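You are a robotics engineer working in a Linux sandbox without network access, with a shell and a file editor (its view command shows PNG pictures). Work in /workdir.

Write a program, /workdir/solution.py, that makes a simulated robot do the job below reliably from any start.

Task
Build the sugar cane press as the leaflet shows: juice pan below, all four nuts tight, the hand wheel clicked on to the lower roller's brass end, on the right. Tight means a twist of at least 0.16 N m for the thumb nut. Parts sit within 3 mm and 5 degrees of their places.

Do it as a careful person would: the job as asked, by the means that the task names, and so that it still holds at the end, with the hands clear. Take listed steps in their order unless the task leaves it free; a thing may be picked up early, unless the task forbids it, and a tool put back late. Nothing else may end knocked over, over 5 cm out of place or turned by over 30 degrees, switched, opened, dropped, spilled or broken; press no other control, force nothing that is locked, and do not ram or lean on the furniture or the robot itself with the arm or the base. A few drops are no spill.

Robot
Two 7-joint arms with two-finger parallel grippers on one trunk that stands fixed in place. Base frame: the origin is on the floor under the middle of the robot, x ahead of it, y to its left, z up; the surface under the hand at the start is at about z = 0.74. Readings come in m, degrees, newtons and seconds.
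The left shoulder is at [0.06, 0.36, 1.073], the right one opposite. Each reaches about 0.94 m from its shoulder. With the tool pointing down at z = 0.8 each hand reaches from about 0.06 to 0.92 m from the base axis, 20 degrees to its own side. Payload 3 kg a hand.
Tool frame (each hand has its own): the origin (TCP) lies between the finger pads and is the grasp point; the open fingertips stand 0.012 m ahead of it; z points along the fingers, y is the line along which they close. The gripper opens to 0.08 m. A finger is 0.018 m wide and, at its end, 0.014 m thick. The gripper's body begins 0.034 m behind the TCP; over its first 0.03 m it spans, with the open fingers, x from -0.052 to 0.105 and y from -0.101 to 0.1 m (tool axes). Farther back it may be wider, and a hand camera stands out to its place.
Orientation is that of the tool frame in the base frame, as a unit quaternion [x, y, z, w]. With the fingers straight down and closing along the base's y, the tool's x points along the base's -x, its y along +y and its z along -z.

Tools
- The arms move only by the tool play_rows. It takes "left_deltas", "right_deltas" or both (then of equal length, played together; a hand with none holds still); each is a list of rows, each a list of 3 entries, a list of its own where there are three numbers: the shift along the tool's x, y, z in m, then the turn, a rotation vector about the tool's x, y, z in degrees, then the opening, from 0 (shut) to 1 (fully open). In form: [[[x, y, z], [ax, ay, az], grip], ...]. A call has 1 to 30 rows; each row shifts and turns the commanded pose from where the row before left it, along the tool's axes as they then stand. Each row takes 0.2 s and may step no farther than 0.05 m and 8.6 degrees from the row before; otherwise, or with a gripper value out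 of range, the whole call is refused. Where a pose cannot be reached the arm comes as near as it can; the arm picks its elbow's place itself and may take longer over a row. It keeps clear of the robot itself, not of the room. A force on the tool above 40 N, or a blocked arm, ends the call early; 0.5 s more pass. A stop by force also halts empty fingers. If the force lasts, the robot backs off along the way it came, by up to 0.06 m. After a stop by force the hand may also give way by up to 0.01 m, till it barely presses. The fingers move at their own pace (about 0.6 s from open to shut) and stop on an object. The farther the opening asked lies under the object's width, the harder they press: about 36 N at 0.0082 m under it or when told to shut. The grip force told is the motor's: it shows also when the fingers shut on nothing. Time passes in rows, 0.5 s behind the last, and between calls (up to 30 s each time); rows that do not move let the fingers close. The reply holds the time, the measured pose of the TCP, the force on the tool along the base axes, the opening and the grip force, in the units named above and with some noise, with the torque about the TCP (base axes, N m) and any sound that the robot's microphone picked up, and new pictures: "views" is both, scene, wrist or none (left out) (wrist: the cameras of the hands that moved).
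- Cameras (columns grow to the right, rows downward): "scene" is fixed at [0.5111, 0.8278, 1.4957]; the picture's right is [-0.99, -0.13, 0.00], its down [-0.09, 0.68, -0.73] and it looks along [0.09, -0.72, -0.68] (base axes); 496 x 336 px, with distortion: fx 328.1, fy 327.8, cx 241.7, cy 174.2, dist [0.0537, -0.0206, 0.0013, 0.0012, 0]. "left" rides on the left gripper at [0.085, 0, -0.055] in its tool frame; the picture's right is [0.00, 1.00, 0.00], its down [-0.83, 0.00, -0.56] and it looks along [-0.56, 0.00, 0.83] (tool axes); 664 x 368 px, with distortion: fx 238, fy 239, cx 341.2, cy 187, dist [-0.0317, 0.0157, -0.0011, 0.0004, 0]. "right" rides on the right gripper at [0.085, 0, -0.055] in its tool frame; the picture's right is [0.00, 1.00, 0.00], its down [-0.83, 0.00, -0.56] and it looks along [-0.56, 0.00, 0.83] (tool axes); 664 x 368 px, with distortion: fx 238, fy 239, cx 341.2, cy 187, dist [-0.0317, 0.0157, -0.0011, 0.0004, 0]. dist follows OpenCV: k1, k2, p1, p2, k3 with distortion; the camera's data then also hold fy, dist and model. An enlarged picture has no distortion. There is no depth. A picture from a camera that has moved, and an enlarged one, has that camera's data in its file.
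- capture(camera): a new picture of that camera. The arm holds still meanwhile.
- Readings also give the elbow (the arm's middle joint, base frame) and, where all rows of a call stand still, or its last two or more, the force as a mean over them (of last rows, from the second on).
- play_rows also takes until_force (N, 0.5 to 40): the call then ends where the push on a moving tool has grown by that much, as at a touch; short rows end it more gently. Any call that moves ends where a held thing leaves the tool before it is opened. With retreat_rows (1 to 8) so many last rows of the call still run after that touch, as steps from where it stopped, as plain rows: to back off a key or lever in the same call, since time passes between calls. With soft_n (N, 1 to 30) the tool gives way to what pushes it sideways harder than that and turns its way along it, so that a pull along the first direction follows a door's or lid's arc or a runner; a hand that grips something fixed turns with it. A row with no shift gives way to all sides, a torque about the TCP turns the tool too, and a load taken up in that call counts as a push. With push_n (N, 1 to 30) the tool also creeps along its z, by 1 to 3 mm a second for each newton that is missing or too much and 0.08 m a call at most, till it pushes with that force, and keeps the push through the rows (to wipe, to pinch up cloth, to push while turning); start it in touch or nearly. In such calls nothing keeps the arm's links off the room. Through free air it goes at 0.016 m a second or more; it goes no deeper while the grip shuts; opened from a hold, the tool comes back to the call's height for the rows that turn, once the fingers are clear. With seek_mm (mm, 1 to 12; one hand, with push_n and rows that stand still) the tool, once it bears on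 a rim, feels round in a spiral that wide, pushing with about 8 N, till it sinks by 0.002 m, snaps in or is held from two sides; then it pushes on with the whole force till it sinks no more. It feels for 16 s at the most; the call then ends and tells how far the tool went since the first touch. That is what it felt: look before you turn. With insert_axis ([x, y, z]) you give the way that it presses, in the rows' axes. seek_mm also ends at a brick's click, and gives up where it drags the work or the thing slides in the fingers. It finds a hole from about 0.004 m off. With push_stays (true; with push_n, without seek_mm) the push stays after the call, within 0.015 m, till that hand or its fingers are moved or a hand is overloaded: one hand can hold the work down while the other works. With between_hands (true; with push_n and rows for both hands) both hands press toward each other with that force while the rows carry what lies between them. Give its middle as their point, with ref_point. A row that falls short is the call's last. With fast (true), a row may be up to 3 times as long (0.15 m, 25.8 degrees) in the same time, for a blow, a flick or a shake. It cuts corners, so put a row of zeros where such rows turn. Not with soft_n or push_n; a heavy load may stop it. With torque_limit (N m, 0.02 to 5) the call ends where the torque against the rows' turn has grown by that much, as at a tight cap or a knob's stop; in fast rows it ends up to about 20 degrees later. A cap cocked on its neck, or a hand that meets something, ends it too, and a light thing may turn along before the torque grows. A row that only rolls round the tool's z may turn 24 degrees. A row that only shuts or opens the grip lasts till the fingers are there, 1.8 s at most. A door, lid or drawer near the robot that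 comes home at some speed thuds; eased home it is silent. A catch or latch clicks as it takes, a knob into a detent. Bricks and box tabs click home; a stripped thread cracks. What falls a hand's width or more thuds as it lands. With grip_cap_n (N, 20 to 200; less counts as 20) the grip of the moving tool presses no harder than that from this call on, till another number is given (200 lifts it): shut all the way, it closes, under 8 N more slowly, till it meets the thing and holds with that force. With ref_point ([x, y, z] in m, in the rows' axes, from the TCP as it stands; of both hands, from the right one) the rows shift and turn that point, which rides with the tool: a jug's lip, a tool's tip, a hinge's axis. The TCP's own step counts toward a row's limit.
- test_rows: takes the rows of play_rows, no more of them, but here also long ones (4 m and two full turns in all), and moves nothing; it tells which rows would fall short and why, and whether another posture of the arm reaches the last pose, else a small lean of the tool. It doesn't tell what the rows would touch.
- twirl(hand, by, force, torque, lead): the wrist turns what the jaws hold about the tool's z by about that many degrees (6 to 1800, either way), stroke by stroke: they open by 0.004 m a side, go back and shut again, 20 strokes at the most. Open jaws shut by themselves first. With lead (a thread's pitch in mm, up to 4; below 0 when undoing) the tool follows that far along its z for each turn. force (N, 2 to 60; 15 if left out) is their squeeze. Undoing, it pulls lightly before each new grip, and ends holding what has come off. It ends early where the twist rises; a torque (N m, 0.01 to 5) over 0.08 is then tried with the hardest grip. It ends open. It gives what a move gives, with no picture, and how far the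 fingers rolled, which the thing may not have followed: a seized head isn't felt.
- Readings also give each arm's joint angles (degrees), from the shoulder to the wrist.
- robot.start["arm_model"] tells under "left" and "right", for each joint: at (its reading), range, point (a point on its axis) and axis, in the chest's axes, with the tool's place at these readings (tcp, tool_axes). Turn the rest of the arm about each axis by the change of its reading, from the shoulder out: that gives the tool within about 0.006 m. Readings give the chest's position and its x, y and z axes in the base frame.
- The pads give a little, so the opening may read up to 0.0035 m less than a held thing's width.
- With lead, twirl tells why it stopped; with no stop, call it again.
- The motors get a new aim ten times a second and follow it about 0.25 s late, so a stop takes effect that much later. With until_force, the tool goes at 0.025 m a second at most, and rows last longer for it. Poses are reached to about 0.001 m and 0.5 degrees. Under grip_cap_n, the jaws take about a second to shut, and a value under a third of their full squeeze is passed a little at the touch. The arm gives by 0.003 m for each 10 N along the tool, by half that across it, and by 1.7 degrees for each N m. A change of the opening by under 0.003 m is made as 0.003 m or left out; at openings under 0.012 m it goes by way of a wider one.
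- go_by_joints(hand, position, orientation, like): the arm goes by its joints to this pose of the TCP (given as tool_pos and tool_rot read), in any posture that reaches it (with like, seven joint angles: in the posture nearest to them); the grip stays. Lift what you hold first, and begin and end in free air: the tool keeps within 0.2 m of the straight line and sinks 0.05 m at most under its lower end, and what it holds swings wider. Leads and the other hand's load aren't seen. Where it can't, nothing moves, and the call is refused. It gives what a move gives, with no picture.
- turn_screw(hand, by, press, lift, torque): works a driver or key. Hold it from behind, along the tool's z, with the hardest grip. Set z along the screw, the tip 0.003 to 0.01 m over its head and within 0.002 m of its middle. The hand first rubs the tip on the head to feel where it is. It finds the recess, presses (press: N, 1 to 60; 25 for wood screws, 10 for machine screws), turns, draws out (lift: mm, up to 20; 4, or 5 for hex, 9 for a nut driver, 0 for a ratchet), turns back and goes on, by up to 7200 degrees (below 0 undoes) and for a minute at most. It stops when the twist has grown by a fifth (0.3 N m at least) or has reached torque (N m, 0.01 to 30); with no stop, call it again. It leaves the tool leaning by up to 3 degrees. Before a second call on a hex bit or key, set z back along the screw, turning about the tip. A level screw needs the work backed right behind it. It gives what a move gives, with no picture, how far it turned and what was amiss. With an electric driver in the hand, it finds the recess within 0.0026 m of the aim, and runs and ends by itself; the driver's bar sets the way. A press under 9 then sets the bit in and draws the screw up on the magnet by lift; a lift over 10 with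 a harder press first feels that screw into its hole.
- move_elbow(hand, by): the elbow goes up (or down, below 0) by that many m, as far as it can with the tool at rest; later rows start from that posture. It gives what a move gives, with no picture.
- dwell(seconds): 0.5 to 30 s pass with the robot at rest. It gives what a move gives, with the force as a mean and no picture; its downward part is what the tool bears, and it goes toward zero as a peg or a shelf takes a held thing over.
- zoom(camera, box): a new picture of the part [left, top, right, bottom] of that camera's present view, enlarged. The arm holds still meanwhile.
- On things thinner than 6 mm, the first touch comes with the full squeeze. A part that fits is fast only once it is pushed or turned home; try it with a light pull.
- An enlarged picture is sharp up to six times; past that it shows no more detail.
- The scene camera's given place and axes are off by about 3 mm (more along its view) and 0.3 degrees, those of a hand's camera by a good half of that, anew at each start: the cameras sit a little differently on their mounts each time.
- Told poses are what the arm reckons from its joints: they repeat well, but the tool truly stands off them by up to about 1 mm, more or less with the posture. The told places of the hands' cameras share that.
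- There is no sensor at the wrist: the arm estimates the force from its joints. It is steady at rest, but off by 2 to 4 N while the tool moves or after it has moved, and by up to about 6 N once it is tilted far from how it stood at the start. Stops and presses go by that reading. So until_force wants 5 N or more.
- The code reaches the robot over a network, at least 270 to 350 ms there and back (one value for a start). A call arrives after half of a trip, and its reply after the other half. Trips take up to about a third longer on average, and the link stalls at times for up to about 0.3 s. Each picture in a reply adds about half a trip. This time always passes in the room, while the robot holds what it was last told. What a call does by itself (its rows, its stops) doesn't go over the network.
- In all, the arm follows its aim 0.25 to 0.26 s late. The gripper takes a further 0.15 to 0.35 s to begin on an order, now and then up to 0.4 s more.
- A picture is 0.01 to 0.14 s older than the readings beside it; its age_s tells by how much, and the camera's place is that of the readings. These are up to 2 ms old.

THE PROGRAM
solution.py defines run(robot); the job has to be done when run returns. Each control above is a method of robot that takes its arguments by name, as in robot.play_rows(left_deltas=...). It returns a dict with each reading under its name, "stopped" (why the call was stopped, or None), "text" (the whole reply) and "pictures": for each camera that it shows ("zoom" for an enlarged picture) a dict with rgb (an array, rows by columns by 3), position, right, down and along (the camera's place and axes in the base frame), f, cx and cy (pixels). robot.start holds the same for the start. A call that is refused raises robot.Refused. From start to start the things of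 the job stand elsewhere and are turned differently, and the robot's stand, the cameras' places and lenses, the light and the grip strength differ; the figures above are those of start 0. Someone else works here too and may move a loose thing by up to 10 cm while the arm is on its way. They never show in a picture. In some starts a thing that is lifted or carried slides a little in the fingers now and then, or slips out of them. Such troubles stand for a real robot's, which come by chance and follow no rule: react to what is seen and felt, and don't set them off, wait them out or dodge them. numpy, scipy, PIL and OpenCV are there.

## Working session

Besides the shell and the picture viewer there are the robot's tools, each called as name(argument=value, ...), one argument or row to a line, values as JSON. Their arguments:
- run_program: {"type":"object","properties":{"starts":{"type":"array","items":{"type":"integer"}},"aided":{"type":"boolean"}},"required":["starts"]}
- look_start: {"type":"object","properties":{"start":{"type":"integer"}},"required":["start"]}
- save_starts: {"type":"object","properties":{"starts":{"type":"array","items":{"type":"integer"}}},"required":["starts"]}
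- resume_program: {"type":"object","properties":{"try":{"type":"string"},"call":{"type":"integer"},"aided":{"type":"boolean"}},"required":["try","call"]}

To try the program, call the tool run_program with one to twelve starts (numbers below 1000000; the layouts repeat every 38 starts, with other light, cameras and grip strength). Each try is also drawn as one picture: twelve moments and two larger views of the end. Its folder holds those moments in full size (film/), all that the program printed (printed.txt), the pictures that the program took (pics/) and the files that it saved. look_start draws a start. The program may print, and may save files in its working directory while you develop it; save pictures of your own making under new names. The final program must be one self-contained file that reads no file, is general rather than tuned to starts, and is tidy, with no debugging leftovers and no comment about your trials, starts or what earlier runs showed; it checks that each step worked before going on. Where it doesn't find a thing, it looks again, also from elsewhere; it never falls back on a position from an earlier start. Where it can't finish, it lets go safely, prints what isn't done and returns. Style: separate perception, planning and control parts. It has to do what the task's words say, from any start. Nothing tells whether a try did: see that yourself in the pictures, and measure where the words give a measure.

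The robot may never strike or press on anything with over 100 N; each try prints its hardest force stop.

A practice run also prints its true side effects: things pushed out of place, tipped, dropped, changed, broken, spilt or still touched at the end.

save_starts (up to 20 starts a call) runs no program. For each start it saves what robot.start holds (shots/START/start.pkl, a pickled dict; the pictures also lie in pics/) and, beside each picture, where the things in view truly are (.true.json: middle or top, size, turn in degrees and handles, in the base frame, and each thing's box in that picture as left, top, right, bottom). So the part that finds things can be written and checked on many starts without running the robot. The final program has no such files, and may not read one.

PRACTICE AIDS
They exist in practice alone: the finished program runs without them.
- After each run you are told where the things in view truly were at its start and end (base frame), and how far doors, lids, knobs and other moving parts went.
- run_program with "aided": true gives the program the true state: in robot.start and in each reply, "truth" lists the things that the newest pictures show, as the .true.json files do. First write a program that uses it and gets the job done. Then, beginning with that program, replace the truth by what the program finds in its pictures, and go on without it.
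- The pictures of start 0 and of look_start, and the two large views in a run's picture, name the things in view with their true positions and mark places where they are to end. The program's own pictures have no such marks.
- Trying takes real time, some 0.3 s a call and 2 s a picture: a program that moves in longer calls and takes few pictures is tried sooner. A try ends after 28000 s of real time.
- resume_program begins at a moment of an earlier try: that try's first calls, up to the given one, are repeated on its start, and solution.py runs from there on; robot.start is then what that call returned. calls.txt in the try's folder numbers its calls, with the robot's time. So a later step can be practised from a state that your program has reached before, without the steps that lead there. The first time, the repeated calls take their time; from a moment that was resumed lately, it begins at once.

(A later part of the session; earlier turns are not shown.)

```bash
cd /workdir; cat src/e_control.py src/f_job.py
```

```text
# ============================================================================
# Control
# ============================================================================

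FULL_OPENING = 0.08
TOUCH = 7.0   # newtons at which a careful move stops


class Trouble(Exception):
    """A step went wrong; the job looks again and has another go."""


def rows_through(poses, opening):
    steps = [inverse(last) @ pose for last, pose in zip(poses, poses[1:])]
    grip = float(np.clip(opening / FULL_OPENING, 0, 1))
    return [[step[:3, 3].tolist(), rotation_vector(step).tolist(), grip] for step in steps]


class Hand:
    """Drives one arm with its gripper and its camera."""

    def __init__(self, robot, side, arm):
        self.robot, self.side, self.arm = robot, side, arm
        self.lens = robot.start["pictures"][side]
        self.read(robot.start)
        self.aim = self.pose            # the pose that the motors were last told
        self.opening = self.width       # as last asked for
        self.load = None
        self.correction = np.eye(4)     # from the camera's told place to its true one
        self.wood = None                # the table's tone in this camera
        self.frame = None               # the frame's pose as this hand sees it

    def read(self, reply):
        self.pose = shift(*reply[self.side + "_tool_pos"])
        self.pose[:3, :3] = Rotation.from_quat(reply[self.side + "_tool_rot"]).as_matrix()
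        self.joints = np.array(reply[self.side + "_joint angles"], float)
        self.force = np.array(reply[self.side + "_force"])
        self.width = reply[self.side + "_grip_width"]
        return reply

    # ---- Moving ----

    def play(self, poses, **options):
        """Goes through the poses; tells why it stopped early, or None."""
        strides = []
        for last, pose in zip([self.aim] + poses, poses):
            count = 1 + int(max(distance(last, pose) / 0.047, swing(last, pose) / 8.3))
            strides += [blend(last, pose, (index + 1) / count) for index in range(count)]
        while strides:
            batch, strides = strides[:30], strides[30:]
            rows = rows_through([self.aim] + batch, self.opening)
            reply = self.read(self.robot.play_rows(**{self.side + "_deltas": rows}, **options))
            if reply["stopped"] or distance(batch[-1], self.pose) > 0.008 or swing(batch[-1], self.pose) > 3:
                self.aim = self.pose
                return reply["stopped"] or "it fell short"
            # The readings scatter round the aim, so they correct it only by a part.
            self.aim = batch[-1] if strides else blend(batch[-1], self.pose, 0.2)
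        return None

    def can_reach(self, poses):
        """Asks the robot whether its arm follows the poses all the way."""
        rows = rows_through([self.aim] + poses[::-1][::len(poses) // 30 + 1][::-1], self.opening)
        return "would fall short" not in self.robot.test_rows(**{self.side + "_deltas": rows})["text"]

    def run_through(self, poses):
        stopped = self.play(poses)
        if stopped:
            raise Trouble(f"the {self.side} hand did not get through: {stopped}")

    def move(self, *poses, stride=0.03):
        """Goes in straight lines from pose to pose, with a halt at each corner."""
        legs = [glide(start, end, stride=stride)[1::2] + [end] for start, end in zip((self.aim,) + poses, poses)]
        self.run_through([pose for leg in legs for pose in leg][:-1])

    def travel(self, pose, room):
        """Goes to a pose round whatever is in the way; tells whether it found a way."""
        ways = routes(self.arm, room, self.joints, self.aim, pose, max(self.width, self.opening), self.load)
        for poses, _ in itertools.islice(ways, 4):
            if self.can_reach(poses):
                self.run_through(poses[1::2])
                return True
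        return False

    def feel(self, pose, force=TOUCH, stride=0.005):
        """Moves slowly toward a pose; tells whether it touched something on the way."""
        return self.play(glide(self.aim, pose, stride=stride)[1::2], until_force=force) is not None

    def set_opening(self, opening):
        self.opening = opening
        self.play([self.aim])

    def rest(self):
        self.read(self.robot.dwell(seconds=0.5))

    def twirl(self, **options):
        reply = self.read(self.robot.twirl(hand=self.side, **options))
        self.aim, self.opening = self.pose, self.width
        return reply

    # ---- Looking ----

    def view(self, points=None):
        """A picture of all that the camera sees, or an enlarged one round the points."""
        height, width = self.lens["rgb"].shape[:2]
        limits = np.array([0, 0, width, height])
        if points is not None:
            local = carry(inverse(self.pose @ CAMERA), points)
            pixels = local[:, :2] / np.maximum(local[:, 2:], 0.01) * self.lens["f"] + (self.lens["cx"], self.lens["cy"])
            pixels = np.clip(pixels, 0, (width, height))
            middle, half = (pixels.max(axis=0) + pixels.min(axis=0)) / 2, np.maximum(np.ptp(pixels, axis=0) / 2 + 18, 55)
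            limits = np.clip(np.concatenate([middle - half, middle + half]), 0, (width, height) * 2)
        picture = self.robot.zoom(camera=self.side, box=[int(limit) for limit in limits])["pictures"]["zoom"]
        if self.wood is None:
            self.wood = table_tone(picture["rgb"])
        return View(picture, self.correction, self.wood, self.width)


# ============================================================================
# The job
# ============================================================================

ATTEMPTS = 8


class Job:
    def __init__(self, robot):
        chest = shift(*robot.start["chest position"])
        chest[:3, :3] = np.array(robot.start["chest axes"]).T
        arms = {side: Arm(model, chest) for side, model in robot.start["arm_model"].items()}
        self.hands = {side: Hand(robot, side, arm) for side, arm in arms.items()}
        self.scene = Scene()
        self.planner = Planner(arms, self.scene)
        self.busy = None
        self.leaflet = None

    # ---- Getting about ----

    def go(self, hand, pose, *without):
        if not hand.travel(pose, self.scene.room(*without)):
            raise Trouble(f"no free way for the {hand.side} hand")

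    def park(self, hand):
        side = np.sign(hand.arm.shoulder[1])
        self.go(hand, placed(pointing(-side * 45), hand.arm.shoulder + (0.33, side * 0.15, 0.02)))

    def use(self, side):
        """Gives the table to one hand; the other waits out of its way."""
        if self.busy != side:
            self.park(self.hands["left" if side == "right" else "right"])
            self.busy = side
        return self.hands[side]

    def go_to_any(self, hand, poses):
        """Goes to the first of the poses that is easy to get to; tells whether there was one."""
        room = self.scene.room()
        for pose in poses:
            posture = hand.arm.reach_afresh(pose)
            if (posture and hand.arm.strain(posture) < 1.2 and room.hand_gap(pose, hand.width) > 0.02
                    and hand.travel(pose, room)):
                return True
        return False

    # ---- Getting to know the table ----

    def find_frame(self):
        for side, x, y in (("left", 0.66, 0.08), ("right", 0.66, -0.10), ("left", 0.55, 0.35), ("right", 0.55, -0.35)):
            hand = self.use(side)
            finds = search(hand.view(), [FRAME]) if self.go_to_any(hand, viewpoints((x, y, TABLE), 0.47)) else []
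            if finds:
                pose = max(finds, key=lambda find: find.sureness).pose
                self.scene.frame = pose if pose[0, 0] > 0 else pose @ turn(Z, 180)
                self.scene.fixed.append(carry_balls(self.scene.frame, FRAME.balls))
                return
        raise Trouble("the press frame is not in sight")

    def calibrate(self, hand):
        """Fits the camera's seat and the frame's pose to close views of the empty frame."""
        frame, views = self.scene.frame, []
        outline = carry(frame, np.vstack([corners for corners, _ in FRAME.solids]))
        side = np.sign(hand.arm.shoulder[1])
        for headings, tilts, height in (((180, 170 * -side), (38, 25), 0.187), ((-90 * side, -120 * side), (5, 20), 0.12),
                                        ((0, 40 * side, -40 * side), (20, 5, -10), 0.12)):
            target = carry(frame, (0, 0, height))
            if self.go_to_any(hand, viewpoints(target, 0.36 - height, tilts, headings, 4)):
                hand.rest()
                views.append(hand.view(outline))
        reaches = (0.006, 0.003, 0.0015, 0.001)
        result = fit(views, FRAME.solids, frame, (0.004, 0.004, 0.001, 0.1, 0.1, 1), reaches,
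                     camera_freedom=(0.0015,) * 3 + (0.2,) * 3)
        if result.score < 0.35:
            raise Trouble("the frame does not match its pictures")
        hand.correction, hand.frame = result.correction, result.pose
        self.scene.frame = result.pose

    def overview(self, hand, headings=HEADINGS):
        """Wide views of this hand's half of the table."""
        side = np.sign(hand.arm.shoulder[1])
        for x, y in ((0.03, 0.10), (-0.05, 0.33)):
            if self.go_to_any(hand, viewpoints(carry(self.scene.frame, (x, side * y, 0)), 0.41, headings=headings)):
                yield hand.view()

    def survey(self):
        self.find_frame()
        views = []
        for side in (self.busy, "left" if self.busy == "right" else "right"):
            hand = self.use(side)
            self.calibrate(hand)
            views += self.overview(hand)
        self.leaflet = locate_leaflet(views, self.scene.frame)
        if self.leaflet is not None:
            self.scene.fixed.append(carry_balls(self.leaflet, LEAFLET.balls))
            self.scene.wall = self.leaflet[0, 3] + 0.19
        for view in views:
            self.take_stock(view)
        known = self.scene.fixed[1:] + [thing.balls() for thing in self.scene.things]
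        self.scene.ground, strangers = read_ground(views, self.scene.frame, known)
        self.scene.fixed.append(strangers)

    def take_stock(self, view):
        """Brings the list of loose parts up to date; the leaflet's drawings and the press itself are left out."""
        scene = self.scene
        if self.leaflet is not None:
            view.hide(carry(self.leaflet, LEAFLET.solids[0][0]), 0.004)
        for thing in scene.things:
            for corners, _ in thing.kind.solids if thing.seated else ():
                view.hide(carry(thing.pose, corners), 0.004)
        scene.things = [thing for thing in scene.things if thing.seated or not is_gone(view, thing)]
        kinds = [kind for kind in LOOSE_KINDS if sum(thing.seated for thing in scene.things if thing.kind is kind) < kind.count]
        scene.add([thing for thing in search(view, kinds) for x, y, _ in [carry(inverse(scene.frame), thing.position)]
                   if -0.33 < x < 0.25 and abs(y) < 0.6 and (abs(x) > 0.088 or abs(y) > 0.085)])

    def look_for_missing(self):
        """Looks over the table, from other sides too, till every part is accounted for."""
        for headings in (HEADINGS, HEADINGS[::-1], HEADINGS[5:]):
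            for side in (self.busy, "left" if self.busy == "right" else "right"):
                for view in self.overview(self.use(side), headings) if self.scene.missing() else ():
                    self.take_stock(view)
                    if not self.scene.missing():
                        return

    # ---- Taking a part and putting it down ----

    def take(self, transfer):
        """Looks at the part from close by, grips it and lifts it."""
        hand, thing = self.use(transfer.side), transfer.thing
        kind, width = thing.kind, HANDLING[thing.kind].width
        hand.opening = width + JAW_ROOM
        self.go(hand, moved(transfer.take.tool, Z * HOVER))
        view = hand.view()
        seen = confirm(view, kind, thing.pose)
        if not seen or distance(seen.pose, thing.pose) > 0.012 or swing(seen.pose, thing.pose) > 6:
            self.scene.things.remove(thing)
            self.take_stock(view)
            raise Trouble(f"the {kind.name} is not where it was")
        tool = seen.pose @ inverse(thing.pose) @ transfer.take.tool
        thing.pose = seen.pose
        hand.move(moved(tool, Z * 0.045))
        self.planner.failed.append((hand.side, transfer.take.tool))
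        if hand.feel(tool):
            raise Trouble(f"the hand touched something on its way to the {kind.name}")
        hand.set_opening(0)
        self.scene.things.remove(thing)
        if abs(hand.width - width) > 0.004:
            raise Trouble(f"the fingers missed the {kind.name}")
        hand.load = transfer.load
        hand.move(moved(hand.aim, Z * HOVER), stride=0.02)
        self.check_hold(hand)
        self.planner.failed.pop()
        return hand

    def check_hold(self, hand):
        kind = hand.load.kind
        if hand.width < 0.5 * HANDLING[kind].width:
            hand.load = None
            raise Trouble(f"the {kind.name} slipped out of the fingers")

    def inspect_load(self, hand):
        """Finds from a picture how the part really lies in the fingers."""
        self.check_hold(hand)
        load = hand.load
        view = hand.view(carry(hand.pose @ load.pose, np.vstack([corners for corners, _ in load.kind.solids])))
        result = fit([view], load.kind.solids, view.tool @ load.pose, (0.003, 0.0005, 0.003, 0.5, 4, 0.2),
                     (0.006, 0.003, 0.0015, 0.001), axes=view.tool[:3, :3])
        load.pose = inverse(view.tool) @ result.pose

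    def let_go(self, hand, way_out, seated):
        thing = Thing(hand.load.kind, hand.pose @ hand.load.pose, seated=seated)
        hand.set_opening(hand.width + RELEASE_ROOM + 0.001)
        hand.load = None
        self.scene.things.append(thing)
        hand.move(moved(hand.aim, way_out))
        return thing

    def put_down(self, hand, pose):
        """Sets the held part on the table at a pose."""
        self.go(hand, moved(pose @ inverse(hand.load.pose), Z * HOVER))
        self.inspect_load(hand)
        tool = pose @ inverse(hand.load.pose)
        hand.move(moved(tool, Z * 0.015))
        hand.feel(moved(tool, -Z * 0.004))
        self.let_go(hand, Z * HOVER, seated=False).pose = pose

    # ---- Seating ----

    def line_up(self, hand, transfer):
        """Carries the part to where it goes in; gives the tool pose that seats it."""
        self.go(hand, moved(transfer.put.tool, HANDLING[hand.load.kind].entry))
        self.inspect_load(hand)
        return hand.frame @ inverse(self.scene.frame) @ transfer.put.part @ inverse(hand.load.pose)

    def lower(self, hand, tool, gate, offsets, short=0.0):
        """Lowers the part toward its seat. Where it lands on the gate, that high over the seat, it tries beside."""
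        for offset in offsets:
            aim = moved(tool, offset)
            hand.move(moved(aim, Z * max(hand.aim[2, 3] - tool[2, 3], gate + 0.006)), moved(aim, Z * (gate + 0.006)))
            hand.feel(moved(aim, Z * (short or -0.006)))
            self.check_hold(hand)
            if hand.pose[2, 3] - tool[2, 3] < short + 0.005:
                return
            hand.move(placed(hand.aim, hand.aim[:3, 3] * (1, 1, 0) + Z * (tool[2, 3] + gate + 0.006)), stride=0.015)
        raise Trouble(f"the {hand.load.kind.name} does not go down to its seat")

    def seat_by_lowering(self, hand, transfer):
        kind = hand.load.kind
        handling, tool = HANDLING[kind], self.line_up(hand, transfer)
        if kind in BEARINGS:
            gate, step = handling.entry[2] - 0.018, 0.0009
            offsets = [step * np.array(way) for way in ((0, 0, 0), (0, 0, 0), X, -X, Y, -Y)]
        else:
            gate = PEDESTAL_TOP - PLATE_TOP if kind is PAN else ROLLER_RADIUS
            offsets = [Y * across for across in (0, 0.002, -0.002, 0.004, -0.004)]
        self.lower(hand, tool, gate, offsets, handling.short)
        self.let_go(hand, handling.entry, seated=True).pose = transfer.put.part

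    def seat_nut(self, hand, transfer):
        tool = self.line_up(hand, transfer)
        gate = STUD_TOP - CLAMP_TOP
        hand.move(moved(tool, Z * (gate + 0.006)))
        hand.feel(moved(tool, Z * (gate - 0.006)), stride=0.002)

    def install(self, kind, seat):
        for _ in range(ATTEMPTS):
            try:
                self.look_for_missing()
                transfer = self.planner.seating(kind, seat, self.busy)
                if transfer:
                    hand = self.take(transfer)
                    (self.seat_nut if kind is NUT else self.seat_by_lowering)(hand, transfer)
                    return
                detour = self.planner.detour(kind, seat)
                if not detour:
                    raise Trouble(f"there is no way to get a {kind.name} to its seat")
                self.put_down(self.take(detour), detour.put.part)
            except Trouble as trouble:
                print(f"Trying again: {trouble}.")
                raise
```

```bash
cd /workdir; cat src/c_perception.py
```

```text
# ============================================================================
# Perception
# ============================================================================

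# Colours as (log red/green, log blue/green), reckoned from that of the table.
PALETTE = {"wood": (0.0, 0.0), "grey": (-0.21, 0.38), "green": (-0.72, 0.07), "blue": (-0.58, 0.81),
           "red": (0.72, 0.27), "brass": (0.06, -0.50), "clay": (0.33, 0.03)}


def tones(rgb):
    """Two colour ratios and the brightness of each pixel, all as logarithms."""
    level = np.log(cv2.GaussianBlur(rgb.astype(np.float32), (0, 0), 0.8) + 4)
    return np.dstack([level[..., 0] - level[..., 1], level[..., 2] - level[..., 1], level[..., 1]])


def table_tone(rgb):
    """The tone of the wooden table in a wide picture; it serves as the white balance."""
    tone = tones(rgb).reshape(-1, 3)
    warmth = tone[:, 0] - tone[:, 1]
    low, high = np.percentile(warmth, [60, 90])
    return np.median(tone[(warmth >= low) & (warmth <= high)], axis=0)


def ramp(values, low, high):
    return np.clip((values - low) / (high - low), 0, 1)


def fill(mask, pixels):
    corners = cv2.convexHull(np.clip(pixels, -2e4, 2e4).astype(np.float32))
    cv2.fillConvexPoly(mask, np.round(corners * 16).astype(np.int32), 1, shift=4)
    return mask


def grown(mask, pixels):
    size = 2 * int(round(pixels)) + 1
    return cv2.dilate(mask, cv2.getStructuringElement(cv2.MORPH_ELLIPSE, (size, size)))


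class View:
    """One undistorted picture of a hand's camera, with what hides parts of it."""

    def __init__(self, picture, correction, wood, opening):
        self.focal = picture["f"]
        self.centre = np.array([picture["cx"], picture["cy"]])
        self.told = shift(*picture["position"])
        axes = np.column_stack([picture["right"], picture["down"], picture["along"]])
        self.told[:3, :3] = Rotation.from_matrix(axes).as_matrix()
        self.pose = self.told @ correction
        self.tool = self.told @ inverse(CAMERA)
        self.tone = tones(picture["rgb"]) - np.float32(wood)
        self.shape = self.tone.shape[:2]
        self.shades = self._shades()
        self.hidden = np.zeros(self.shape, np.uint8)
        for limits in finger_boxes(opening):
            self.hide(carry(self.tool, box(*limits)), 0.001)

    def _shades(self):
        """For each colour, how surely every pixel has it."""
        red, blue, light = (self.tone[..., channel] for channel in range(3))
        near = {name: np.exp(-np.minimum(((red - a) ** 2 + (blue - b) ** 2) / 0.05, 60))
                for name, (a, b) in PALETTE.items()}
        total = sum(near.values())
        shades = {name: value / total for name, value in near.items()}
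        weight = cv2.blur(shades["wood"], (121, 121)) + 0.02
        self.light = light - cv2.blur(shades["wood"] * light, (121, 121)) / weight
        plain = shades["grey"] + shades["wood"]
        shades["white"] = np.maximum(shades["grey"] * ramp(self.light, -0.35, -0.1), plain * ramp(self.light, 0.35, 0.55))
        shades["black"] = np.maximum(shades["grey"] * ramp(-self.light, -0.05, 0.15), plain * ramp(-self.light, 0.6, 0.9))
        glare = ramp(self.light, 0.3, 0.5) * ramp(-blue, -0.3, -0.2)
        shades["brass"] = np.maximum(shades["brass"], glare)
        shades["hole"] = -1.5 * light
        return shades

    def project(self, points, pose=None):
        """Pixels and depths of points given in the base frame."""
        local = carry(inverse(self.pose if pose is None else pose), np.atleast_2d(points))
        depth = np.maximum(local[:, 2], 0.005)
        return local[:, :2] / depth[:, None] * self.focal + self.centre, depth

    def on_level(self, pixels, height):
        """Where the rays through these pixels meet a level plane."""
        flat = (np.atleast_2d(pixels) - self.centre) / self.focal
        rays = np.column_stack([flat, np.ones(len(flat))]) @ self.pose[:3, :3].T
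        reach = (height - self.pose[2, 3]) / np.minimum(rays[:, 2], -0.05)
        return self.pose[:3, 3] + rays * reach[:, None]

    def scale(self, point):
        """Pixels per metre at a point."""
        return self.focal / self.project(point)[1][0]

    def hide(self, corners, margin):
        pixels, depth = self.project(corners)
        if depth.min() > 0.01:
            self.hidden |= grown(fill(np.zeros(self.shape, np.uint8), pixels), margin * self.focal / depth.mean() + 1)

    def shows(self, pixels):
        column, row = np.round(np.clip(pixels, -1e4, 1e4)).astype(int).T
        seen = (column > 2) & (column < self.shape[1] - 3) & (row > 2) & (row < self.shape[0] - 3)
        seen[seen] = self.hidden[row[seen], column[seen]] == 0
        return seen

    def read(self, image, pixels):
        grid = np.float32(pixels).reshape(len(pixels), -1, 2)
        values = cv2.remap(image, grid[..., 0], grid[..., 1], cv2.INTER_LINEAR, borderMode=cv2.BORDER_REPLICATE)
        return values.reshape(np.shape(pixels)[:-1])

    def share(self, shade, points):
        """The mean sureness of a colour over those of the points that are in sight."""
        pixels = self.project(points)[0]
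        pixels = pixels[self.shows(pixels)]
        return float(self.read(self.shades[shade], pixels).mean()) if len(pixels) else 0.0


# ---- Fitting a known shape to the edges in pictures -------------------------

@dataclass
class Edges:
    """Points on a shape's outline, and where a picture shows an edge beside each."""
    points: np.ndarray    # in the shape's own axes
    pixels: np.ndarray
    normals: np.ndarray
    metres: np.ndarray    # the size of a pixel there
    miss: np.ndarray      # pixels from the outline to the edge; infinite where none is seen
    shades: np.ndarray


@dataclass
class Fit:
    pose: np.ndarray
    correction: np.ndarray
    agreement: dict       # per colour: the share of the outline that lies on an edge

    @property
    def score(self):
        return float(np.mean(list(self.agreement.values()))) if self.agreement else 0.0


def trace(view, camera, solids, pose, reach):
    """Searches the picture across the outline of the solids, up to reach metres each way."""
    projected = [view.project(carry(pose, corners), camera) for corners, _ in solids]
    cover = {}
    for (_, shade), (pixels, _) in zip(solids, projected):
        fill(cover.setdefault(shade, np.zeros(view.shape, np.uint8)), pixels)
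    pieces = []
    for (corners, shade), (pixels, depth) in zip(solids, projected):
        first = cv2.convexHull(pixels.astype(np.float32), returnPoints=False)[:, 0]
        second = np.roll(first, -1)
        sides = pixels[second] - pixels[first]
        lengths = np.linalg.norm(sides, axis=1) + 1e-9
        starts = np.concatenate([[0], np.cumsum(lengths)])
        stations = np.arange(1, starts[-1], np.clip(starts[-1] / 60, 1.5, 5))
        side = np.searchsorted(starts, stations, side="right") - 1
        part = (stations - starts[side]) / lengths[side]
        spots = pixels[first[side]] + sides[side] * part[:, None]
        normals = np.column_stack([sides[side, 1], -sides[side, 0]]) / lengths[side, None]
        outside = spots + 2.5 * normals
        keep = view.shows(outside) & view.shows(spots - 2.5 * normals)
        column, row = np.round(outside[keep]).astype(int).T
        keep[keep] = cover[shade][row, column] == 0
        if not keep.any():
            continue
        a, b, part, spots, normals = first[side[keep]], second[side[keep]], part[keep], spots[keep], normals[keep]
        part = part * depth[a] / (part * depth[a] + (1 - part) * depth[b])
        metres = depth.mean() / view.focal
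        miss = nearest_edge(view, shade, spots, normals, np.clip(reach / metres, 2.5, 60))
        pieces.append((corners[a] + (corners[b] - corners[a]) * part[:, None],
                       spots + normals * np.where(np.isfinite(miss), miss, 0)[:, None], normals,
                       np.full(len(spots), metres), miss, np.full(len(spots), shade, "U8")))
    return Edges(*map(np.concatenate, zip(*pieces))) if pieces else None


def nearest_edge(view, shade, spots, normals, reach):
    """How far along each normal the colour falls off most steeply."""
    steps = np.arange(-np.ceil(reach) - 2, np.ceil(reach) + 2.1, 0.5)
    profile = view.read(view.shades[shade], spots[:, None] + normals[:, None] * steps[None, :, None])
    fall, steps = profile[:, :-6] - profile[:, 6:], steps[3:-3]
    best = np.argmax(np.minimum(fall, 0.6 + 0.2 * fall) * np.exp(-0.5 * (steps / reach) ** 2), axis=1)
    peak = fall[np.arange(len(best)), best]
    weight = np.clip(fall - 0.5 * peak[:, None], 0, None) * (np.abs(steps - steps[best, None]) < 3)
    middle = (weight * steps).sum(axis=1) / (weight.sum(axis=1) + 1e-9)
    return np.where(peak > 0.15, middle, np.inf)


def fit(views, solids, pose, freedom, reaches, axes=np.eye(3), camera_freedom=None):
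    """Moves a shape till its outline lies on the edges in the views.

    freedom holds how far it may plausibly shift along and turn about the axes;
    with camera_freedom, the camera's seat on its mount is fitted as well.
    """
    spread = np.concatenate([freedom, np.zeros(6) if camera_freedom is None else camera_freedom])
    free = np.flatnonzero(spread)

    def unpack(values):
        change = np.zeros(12)
        change[free] = values * spread[free]
        result = placed(turn(axes @ change[3:6]) @ pose, pose[:3, 3] + axes @ change[:3])
        return result, shift(*change[6:9]) @ turn(change[9:])

    def traces(values, reach):
        guess, correction = unpack(values)
        found = [(view, trace(view, view.pose @ correction, solids, guess, reach)) for view in views]
        return [(view, edges) for view, edges in found if edges is not None]

    def misses(values, found, reach):
        guess, correction = unpack(values)
        errors = []
        for view, edges in found:
            pixels = view.project(carry(guess, edges.points), view.pose @ correction)[0]
            error = ((pixels - edges.pixels) * edges.normals).sum(axis=1)
            errors.append((error / np.maximum(reach / 3 / edges.metres, 0.5))[np.isfinite(edges.miss)])
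        error = np.concatenate(errors)
        return np.concatenate([0.5 * np.sign(error) * np.sqrt(np.log1p(error ** 2)), values])

    values = np.zeros(len(free))
    for reach in reaches:
        found = traces(values, reach)
        if found:
            values = least_squares(misses, values, args=(found, reach), max_nfev=8).x
    found = [edges for _, edges in traces(values, 0.001)]
    agreement = {}
    if found:
        close = np.concatenate([np.abs(edges.miss) < np.maximum(1.3, 0.0006 / edges.metres) for edges in found])
        shades = np.concatenate([edges.shades for edges in found])
        agreement = {str(shade): float(close[shades == shade].mean()) for shade in np.unique(shades)}
    return Fit(*unpack(values), agreement)


# ---- Searching a picture for parts -------------------------------------------

ON_TABLE = (0.02, 0.02, 0, 0, 0, 15)
UNSEEN = 0.3


def silhouette(view, kind, pose, corner=(0, 0), shape=None, shades=None):
    mask = np.zeros(shape or view.shape, np.uint8)
    for corners, shade in kind.solids:
        if shade in (shades or (kind.shade,)):
            fill(mask, view.project(carry(pose, corners))[0] - corner)
    return mask


def stencil(mask, margin):
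    """Weights that sum to one on a silhouette and to minus one on a band round it."""
    band = grown(mask, margin) - mask
    return np.float32(mask / max(mask.sum(), 1) - band / max(band.sum(), 1))


def seeds(view, kind, shade):
    """Places in the picture where enough of the kind's colour lies together."""
    middle = view.on_level(view.centre, TABLE)[0]
    size = max(kind.size * view.scale(middle), 3.0)
    dense = cv2.blur(shade, (int(size) | 1, int(size) | 1))
    if kind is WHEEL:
        dense = cv2.blur(shade, (int(7 * size) | 1, int(7 * size) | 1)) * 5
    extent = np.ptp(kind.balls[:, :3], axis=0).max() * view.scale(middle)
    places = []
    while len(places) < 14:
        _, peak, _, pixel = cv2.minMaxLoc(dense)
        if peak < 0.45:
            break
        places.append(np.array(pixel, float))
        cv2.circle(dense, pixel, int(max(0.5 * extent, size)), 0, -1)
    return places


def match(view, kind, shade, seed, rests):
    """The best overlap of the kind's silhouette with its colour near a seed, and that pose."""
    extent = np.ptp(kind.balls[:, :3], axis=0).max()
    best = (-1.0, None)
    for rest in rests:
        level = TABLE + rest[2, 3]
        place = view.on_level(seed, level)[0]
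        scale = view.scale(place)
        half, slack = int((0.75 * extent + 0.01) * scale) + 3, int(0.55 * extent * scale) + 2
        span = 2 * (half + slack) + 1
        move = np.float32([[1, 0, half + slack - seed[0]], [0, 1, half + slack - seed[1]]])
        patch = cv2.warpAffine(shade, move, (span, span), borderValue=UNSEEN)
        for heading in np.arange(0, max(kind.period, 1), 10):
            pose = placed(turn(Z, heading) @ rest, place)
            mask = silhouette(view, kind, pose, seed - half, (2 * half + 1,) * 2)
            overlap = cv2.matchTemplate(patch, stencil(mask, max(0.006 * scale, 2)), cv2.TM_CCORR)
            _, score, _, spot = cv2.minMaxLoc(overlap)
            if score > best[0]:
                best = score, placed(pose, view.on_level(seed + spot - slack, level)[0])
    return best


def overlap(view, kind, pose):
    """How well the kind's silhouette at a pose covers its colour and no more, from -1 to 1."""
    shade = np.where(view.hidden, UNSEEN, view.shades[kind.shade])
    margin = np.clip(0.005 * view.scale(pose[:3, 3]), 2, 15)
    return float((stencil(silhouette(view, kind, pose), margin) * shade).sum())


def hole_contrast(view, kind, pose):
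    """How much darker than the face round them the part's holes are, and how light that face is."""
    contrasts, faces = [], []
    for corners, shade in kind.solids:
        if shade == "hole":
            middle = corners.mean(axis=0)
            inner, outer = (view.project(carry(pose, middle + (corners - middle) * size))[0] for size in (0.4, 1.6))
            if view.shows(inner).all():
                faces.append(np.median(view.read(view.light, outer)))
                contrasts.append(faces[-1] - np.mean(view.read(view.light, inner)))
    return (min(contrasts), np.mean(faces)) if contrasts else (0.0, 0.0)


def brass_share(view, kind, pose):
    corners = next(corners for corners, shade in kind.solids if shade == "brass")
    middle = corners.mean(axis=0)
    return view.share("brass", carry(pose, middle + 0.5 * (corners - middle)))


def confirm(view, kind, pose):
    """Fits a part near a pose on the table and checks its telling marks; gives a Thing or None."""
    freedom = (0.02, 0.02, 0, 0, 0, 0) if kind is NUT else ON_TABLE
    pose = fit([view], kind.solids, pose, freedom, (0.008, 0.004, 0.0015)).pose
    sureness = overlap(view, kind, pose)
    if kind in BEARINGS or kind is NUT:
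        contrast, face = hole_contrast(view, kind, pose)
        if contrast < 0.15 or (kind is BOTTOM and face < 0.15) or (kind is CLAMP and face > 0.0):
            return None
    if sureness < LEAST_OVERLAP[kind.shade]:
        return None
    steepness = (view.pose[2, 3] - pose[2, 3]) / distance(pose, view.pose)
    return Thing(kind, pose, sureness * in_sight(view, kind, pose) ** 4 * steepness)


def in_sight(view, kind, pose):
    return view.shows(view.project(carry(pose, kind.balls[::3, :3]))[0]).mean()


def identify(view, kind, pose):
    """Tells from the brass on a rough find which roller it is and which way round a part lies."""
    if kind in ROLLERS or kind is WHEEL:
        marked = WHEEL if kind is WHEEL else DRIVE_ROLLER
        pose = fit([view], (WHEEL if kind is WHEEL else PLAIN_ROLLER).solids, pose, ON_TABLE, (0.006, 0.003)).pose
        pose = max((pose, pose @ turn(Z, 180)), key=lambda option: brass_share(view, marked, option))
        if brass_share(view, marked, pose) > 0.3:
            kind = marked
        elif kind is WHEEL:
            pose = max((pose, pose @ turn(Z, 180)), key=lambda option: option[:3, 1] @ (view.pose - option)[:3, 3])
        elif view.shows(view.project(carry(pose, [(0, side * 0.095, 0) for side in SIDES]))[0]).all():
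            kind = PLAIN_ROLLER
        else:
            return None
    return confirm(view, kind, pose)


def is_gone(view, thing):
    """Whether the view shows bare table where the thing was."""
    if in_sight(view, thing.kind, thing.pose) < 0.9:
        return False
    mask = silhouette(view, thing.kind, thing.pose) > 0
    return view.shades["wood"][mask].mean() > 0.75 and view.shades[thing.kind.shade][mask].mean() < 0.2


LEAST_OVERLAP = {"green": 0.4, "grey": 0.5, "white": 0.5, "blue": 0.5, "black": 0.5, "brass": 0.4, "red": 0.35}


def table_mask(view):
    wood = np.uint8(view.shades["wood"] > 0.6)
    wood = cv2.morphologyEx(wood, cv2.MORPH_OPEN, np.ones((9, 9), np.uint8))
    rows, columns = np.nonzero(wood)
    if len(rows) < 100:
        return np.ones(view.shape, np.uint8)
    return grown(fill(np.zeros(view.shape, np.uint8), np.column_stack([columns, rows])), 6)


def search(view, kinds):
    """All parts of these kinds that the view shows."""
    finds = []
    open_ground = table_mask(view) * (1 - view.hidden)
    for kind in kinds:
        if kind is PLAIN_ROLLER and DRIVE_ROLLER in kinds:
            continue
        shade = np.float32(np.where(view.hidden, UNSEEN, view.shades[kind.shade]))
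        rough = [match(view, kind, shade, seed, kind.rests[:1]) for seed in seeds(view, kind, shade * open_ground)]
        for score, pose in sorted(rough, key=lambda option: -option[0]):
            pixel = view.project(pose[:3, 3])[0]
            if score < 0.8 * LEAST_OVERLAP[kind.shade] or not view.shows(pixel)[0]:
                continue
            if not open_ground[int(pixel[0, 1]), int(pixel[0, 0])]:
                continue
            thing = identify(view, kind, pose)
            if thing:
                finds.append(thing)
                covered = silhouette(view, thing.kind, thing.pose, shades=(kind.shade, "brass"))
                open_ground = open_ground * (1 - grown(covered, 4 if kind is WHEEL else 2))
    return finds


def leaflet_foot(view, frame):
    """Points on the line where the leaflet stands on the table behind the frame."""
    paper = np.uint8((view.shades["grey"] > 0.6) & (view.light > -0.1) & (view.hidden == 0))
    size = int(0.008 * view.scale(frame[:3, 3])) | 1
    paper = cv2.morphologyEx(paper, cv2.MORPH_OPEN, np.ones((size, size), np.uint8))
    count, labels = cv2.connectedComponents(paper)
    best = np.zeros((0, 3))
    for label in range(1, count):
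        rows, columns = np.nonzero(labels == label)
        points = view.on_level(np.column_stack([columns, rows]), TABLE)
        near, ahead = points[:, 0].min(), frame[0, 3]
        foot = points[points[:, 0] < near + 0.045]
        if (ahead + 0.12 < near < ahead + 0.32 and len(rows) > len(best) and np.ptp(foot[:, 1]) > 0.17
                and abs(np.median(foot[:, 1]) - frame[1, 3]) < 0.3):
            best = foot
    return best


def locate_leaflet(views, frame):
    """The leaflet's pose, or None where no view shows it."""
    feet = np.vstack([leaflet_foot(view, frame) for view in views])
    if len(feet) == 0:
        return None
    left, right = np.percentile(feet[:, 1], [99.8, 0.2])
    options = [fit(views, LEAFLET.solids, shift(np.percentile(feet[:, 0], 15), middle, TABLE),
                   (0.03, 0.05, 0, 0, 0, 5), (0.03, 0.015, 0.006, 0.003))
               for middle in (left - LEAFLET_WIDTH / 2, right + LEAFLET_WIDTH / 2)]
    return max(options, key=lambda option: option.score).pose


# ---- The table itself ----------------------------------------------------------

GROUND_STEP = 0.015


def read_ground(views, frame, known):
    """Points of the table that are bare, and balls round whatever stands on it besides the known balls."""
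    xs, ys = np.arange(-0.40, 0.30, GROUND_STEP), np.arange(-0.80, 0.80, GROUND_STEP)
    points = frame[:3, 3] * (1, 1, 0) + np.array([(x, y, TABLE) for x in xs for y in ys])
    seen, bare = np.zeros((2, len(points)), bool)
    for view in views:
        pixels = view.project(points)[0]
        wood = view.read(view.shades["wood"], pixels) > 0.5
        covered = np.zeros(view.shape, np.uint8)
        for balls in known:
            fill(covered, view.project(balls[:, :3])[0])
        shown = view.shows(pixels)
        bare |= shown & wood
        seen |= shown & (view.read(grown(covered, 5), pixels) == 0)
    grid = bare.reshape(len(xs), len(ys))
    on_table = np.maximum.accumulate(grid, axis=0)
    strange = np.uint8(seen.reshape(grid.shape) & ~grid & on_table)
    strange = cv2.morphologyEx(strange, cv2.MORPH_OPEN, np.ones((3, 3), np.uint8)).ravel() > 0
    layers = [np.column_stack([points[strange] + Z * height, np.full(strange.sum(), 0.012)]) for height in (0.02, 0.05, 0.08)]
    return points[bare], np.vstack(layers)
```

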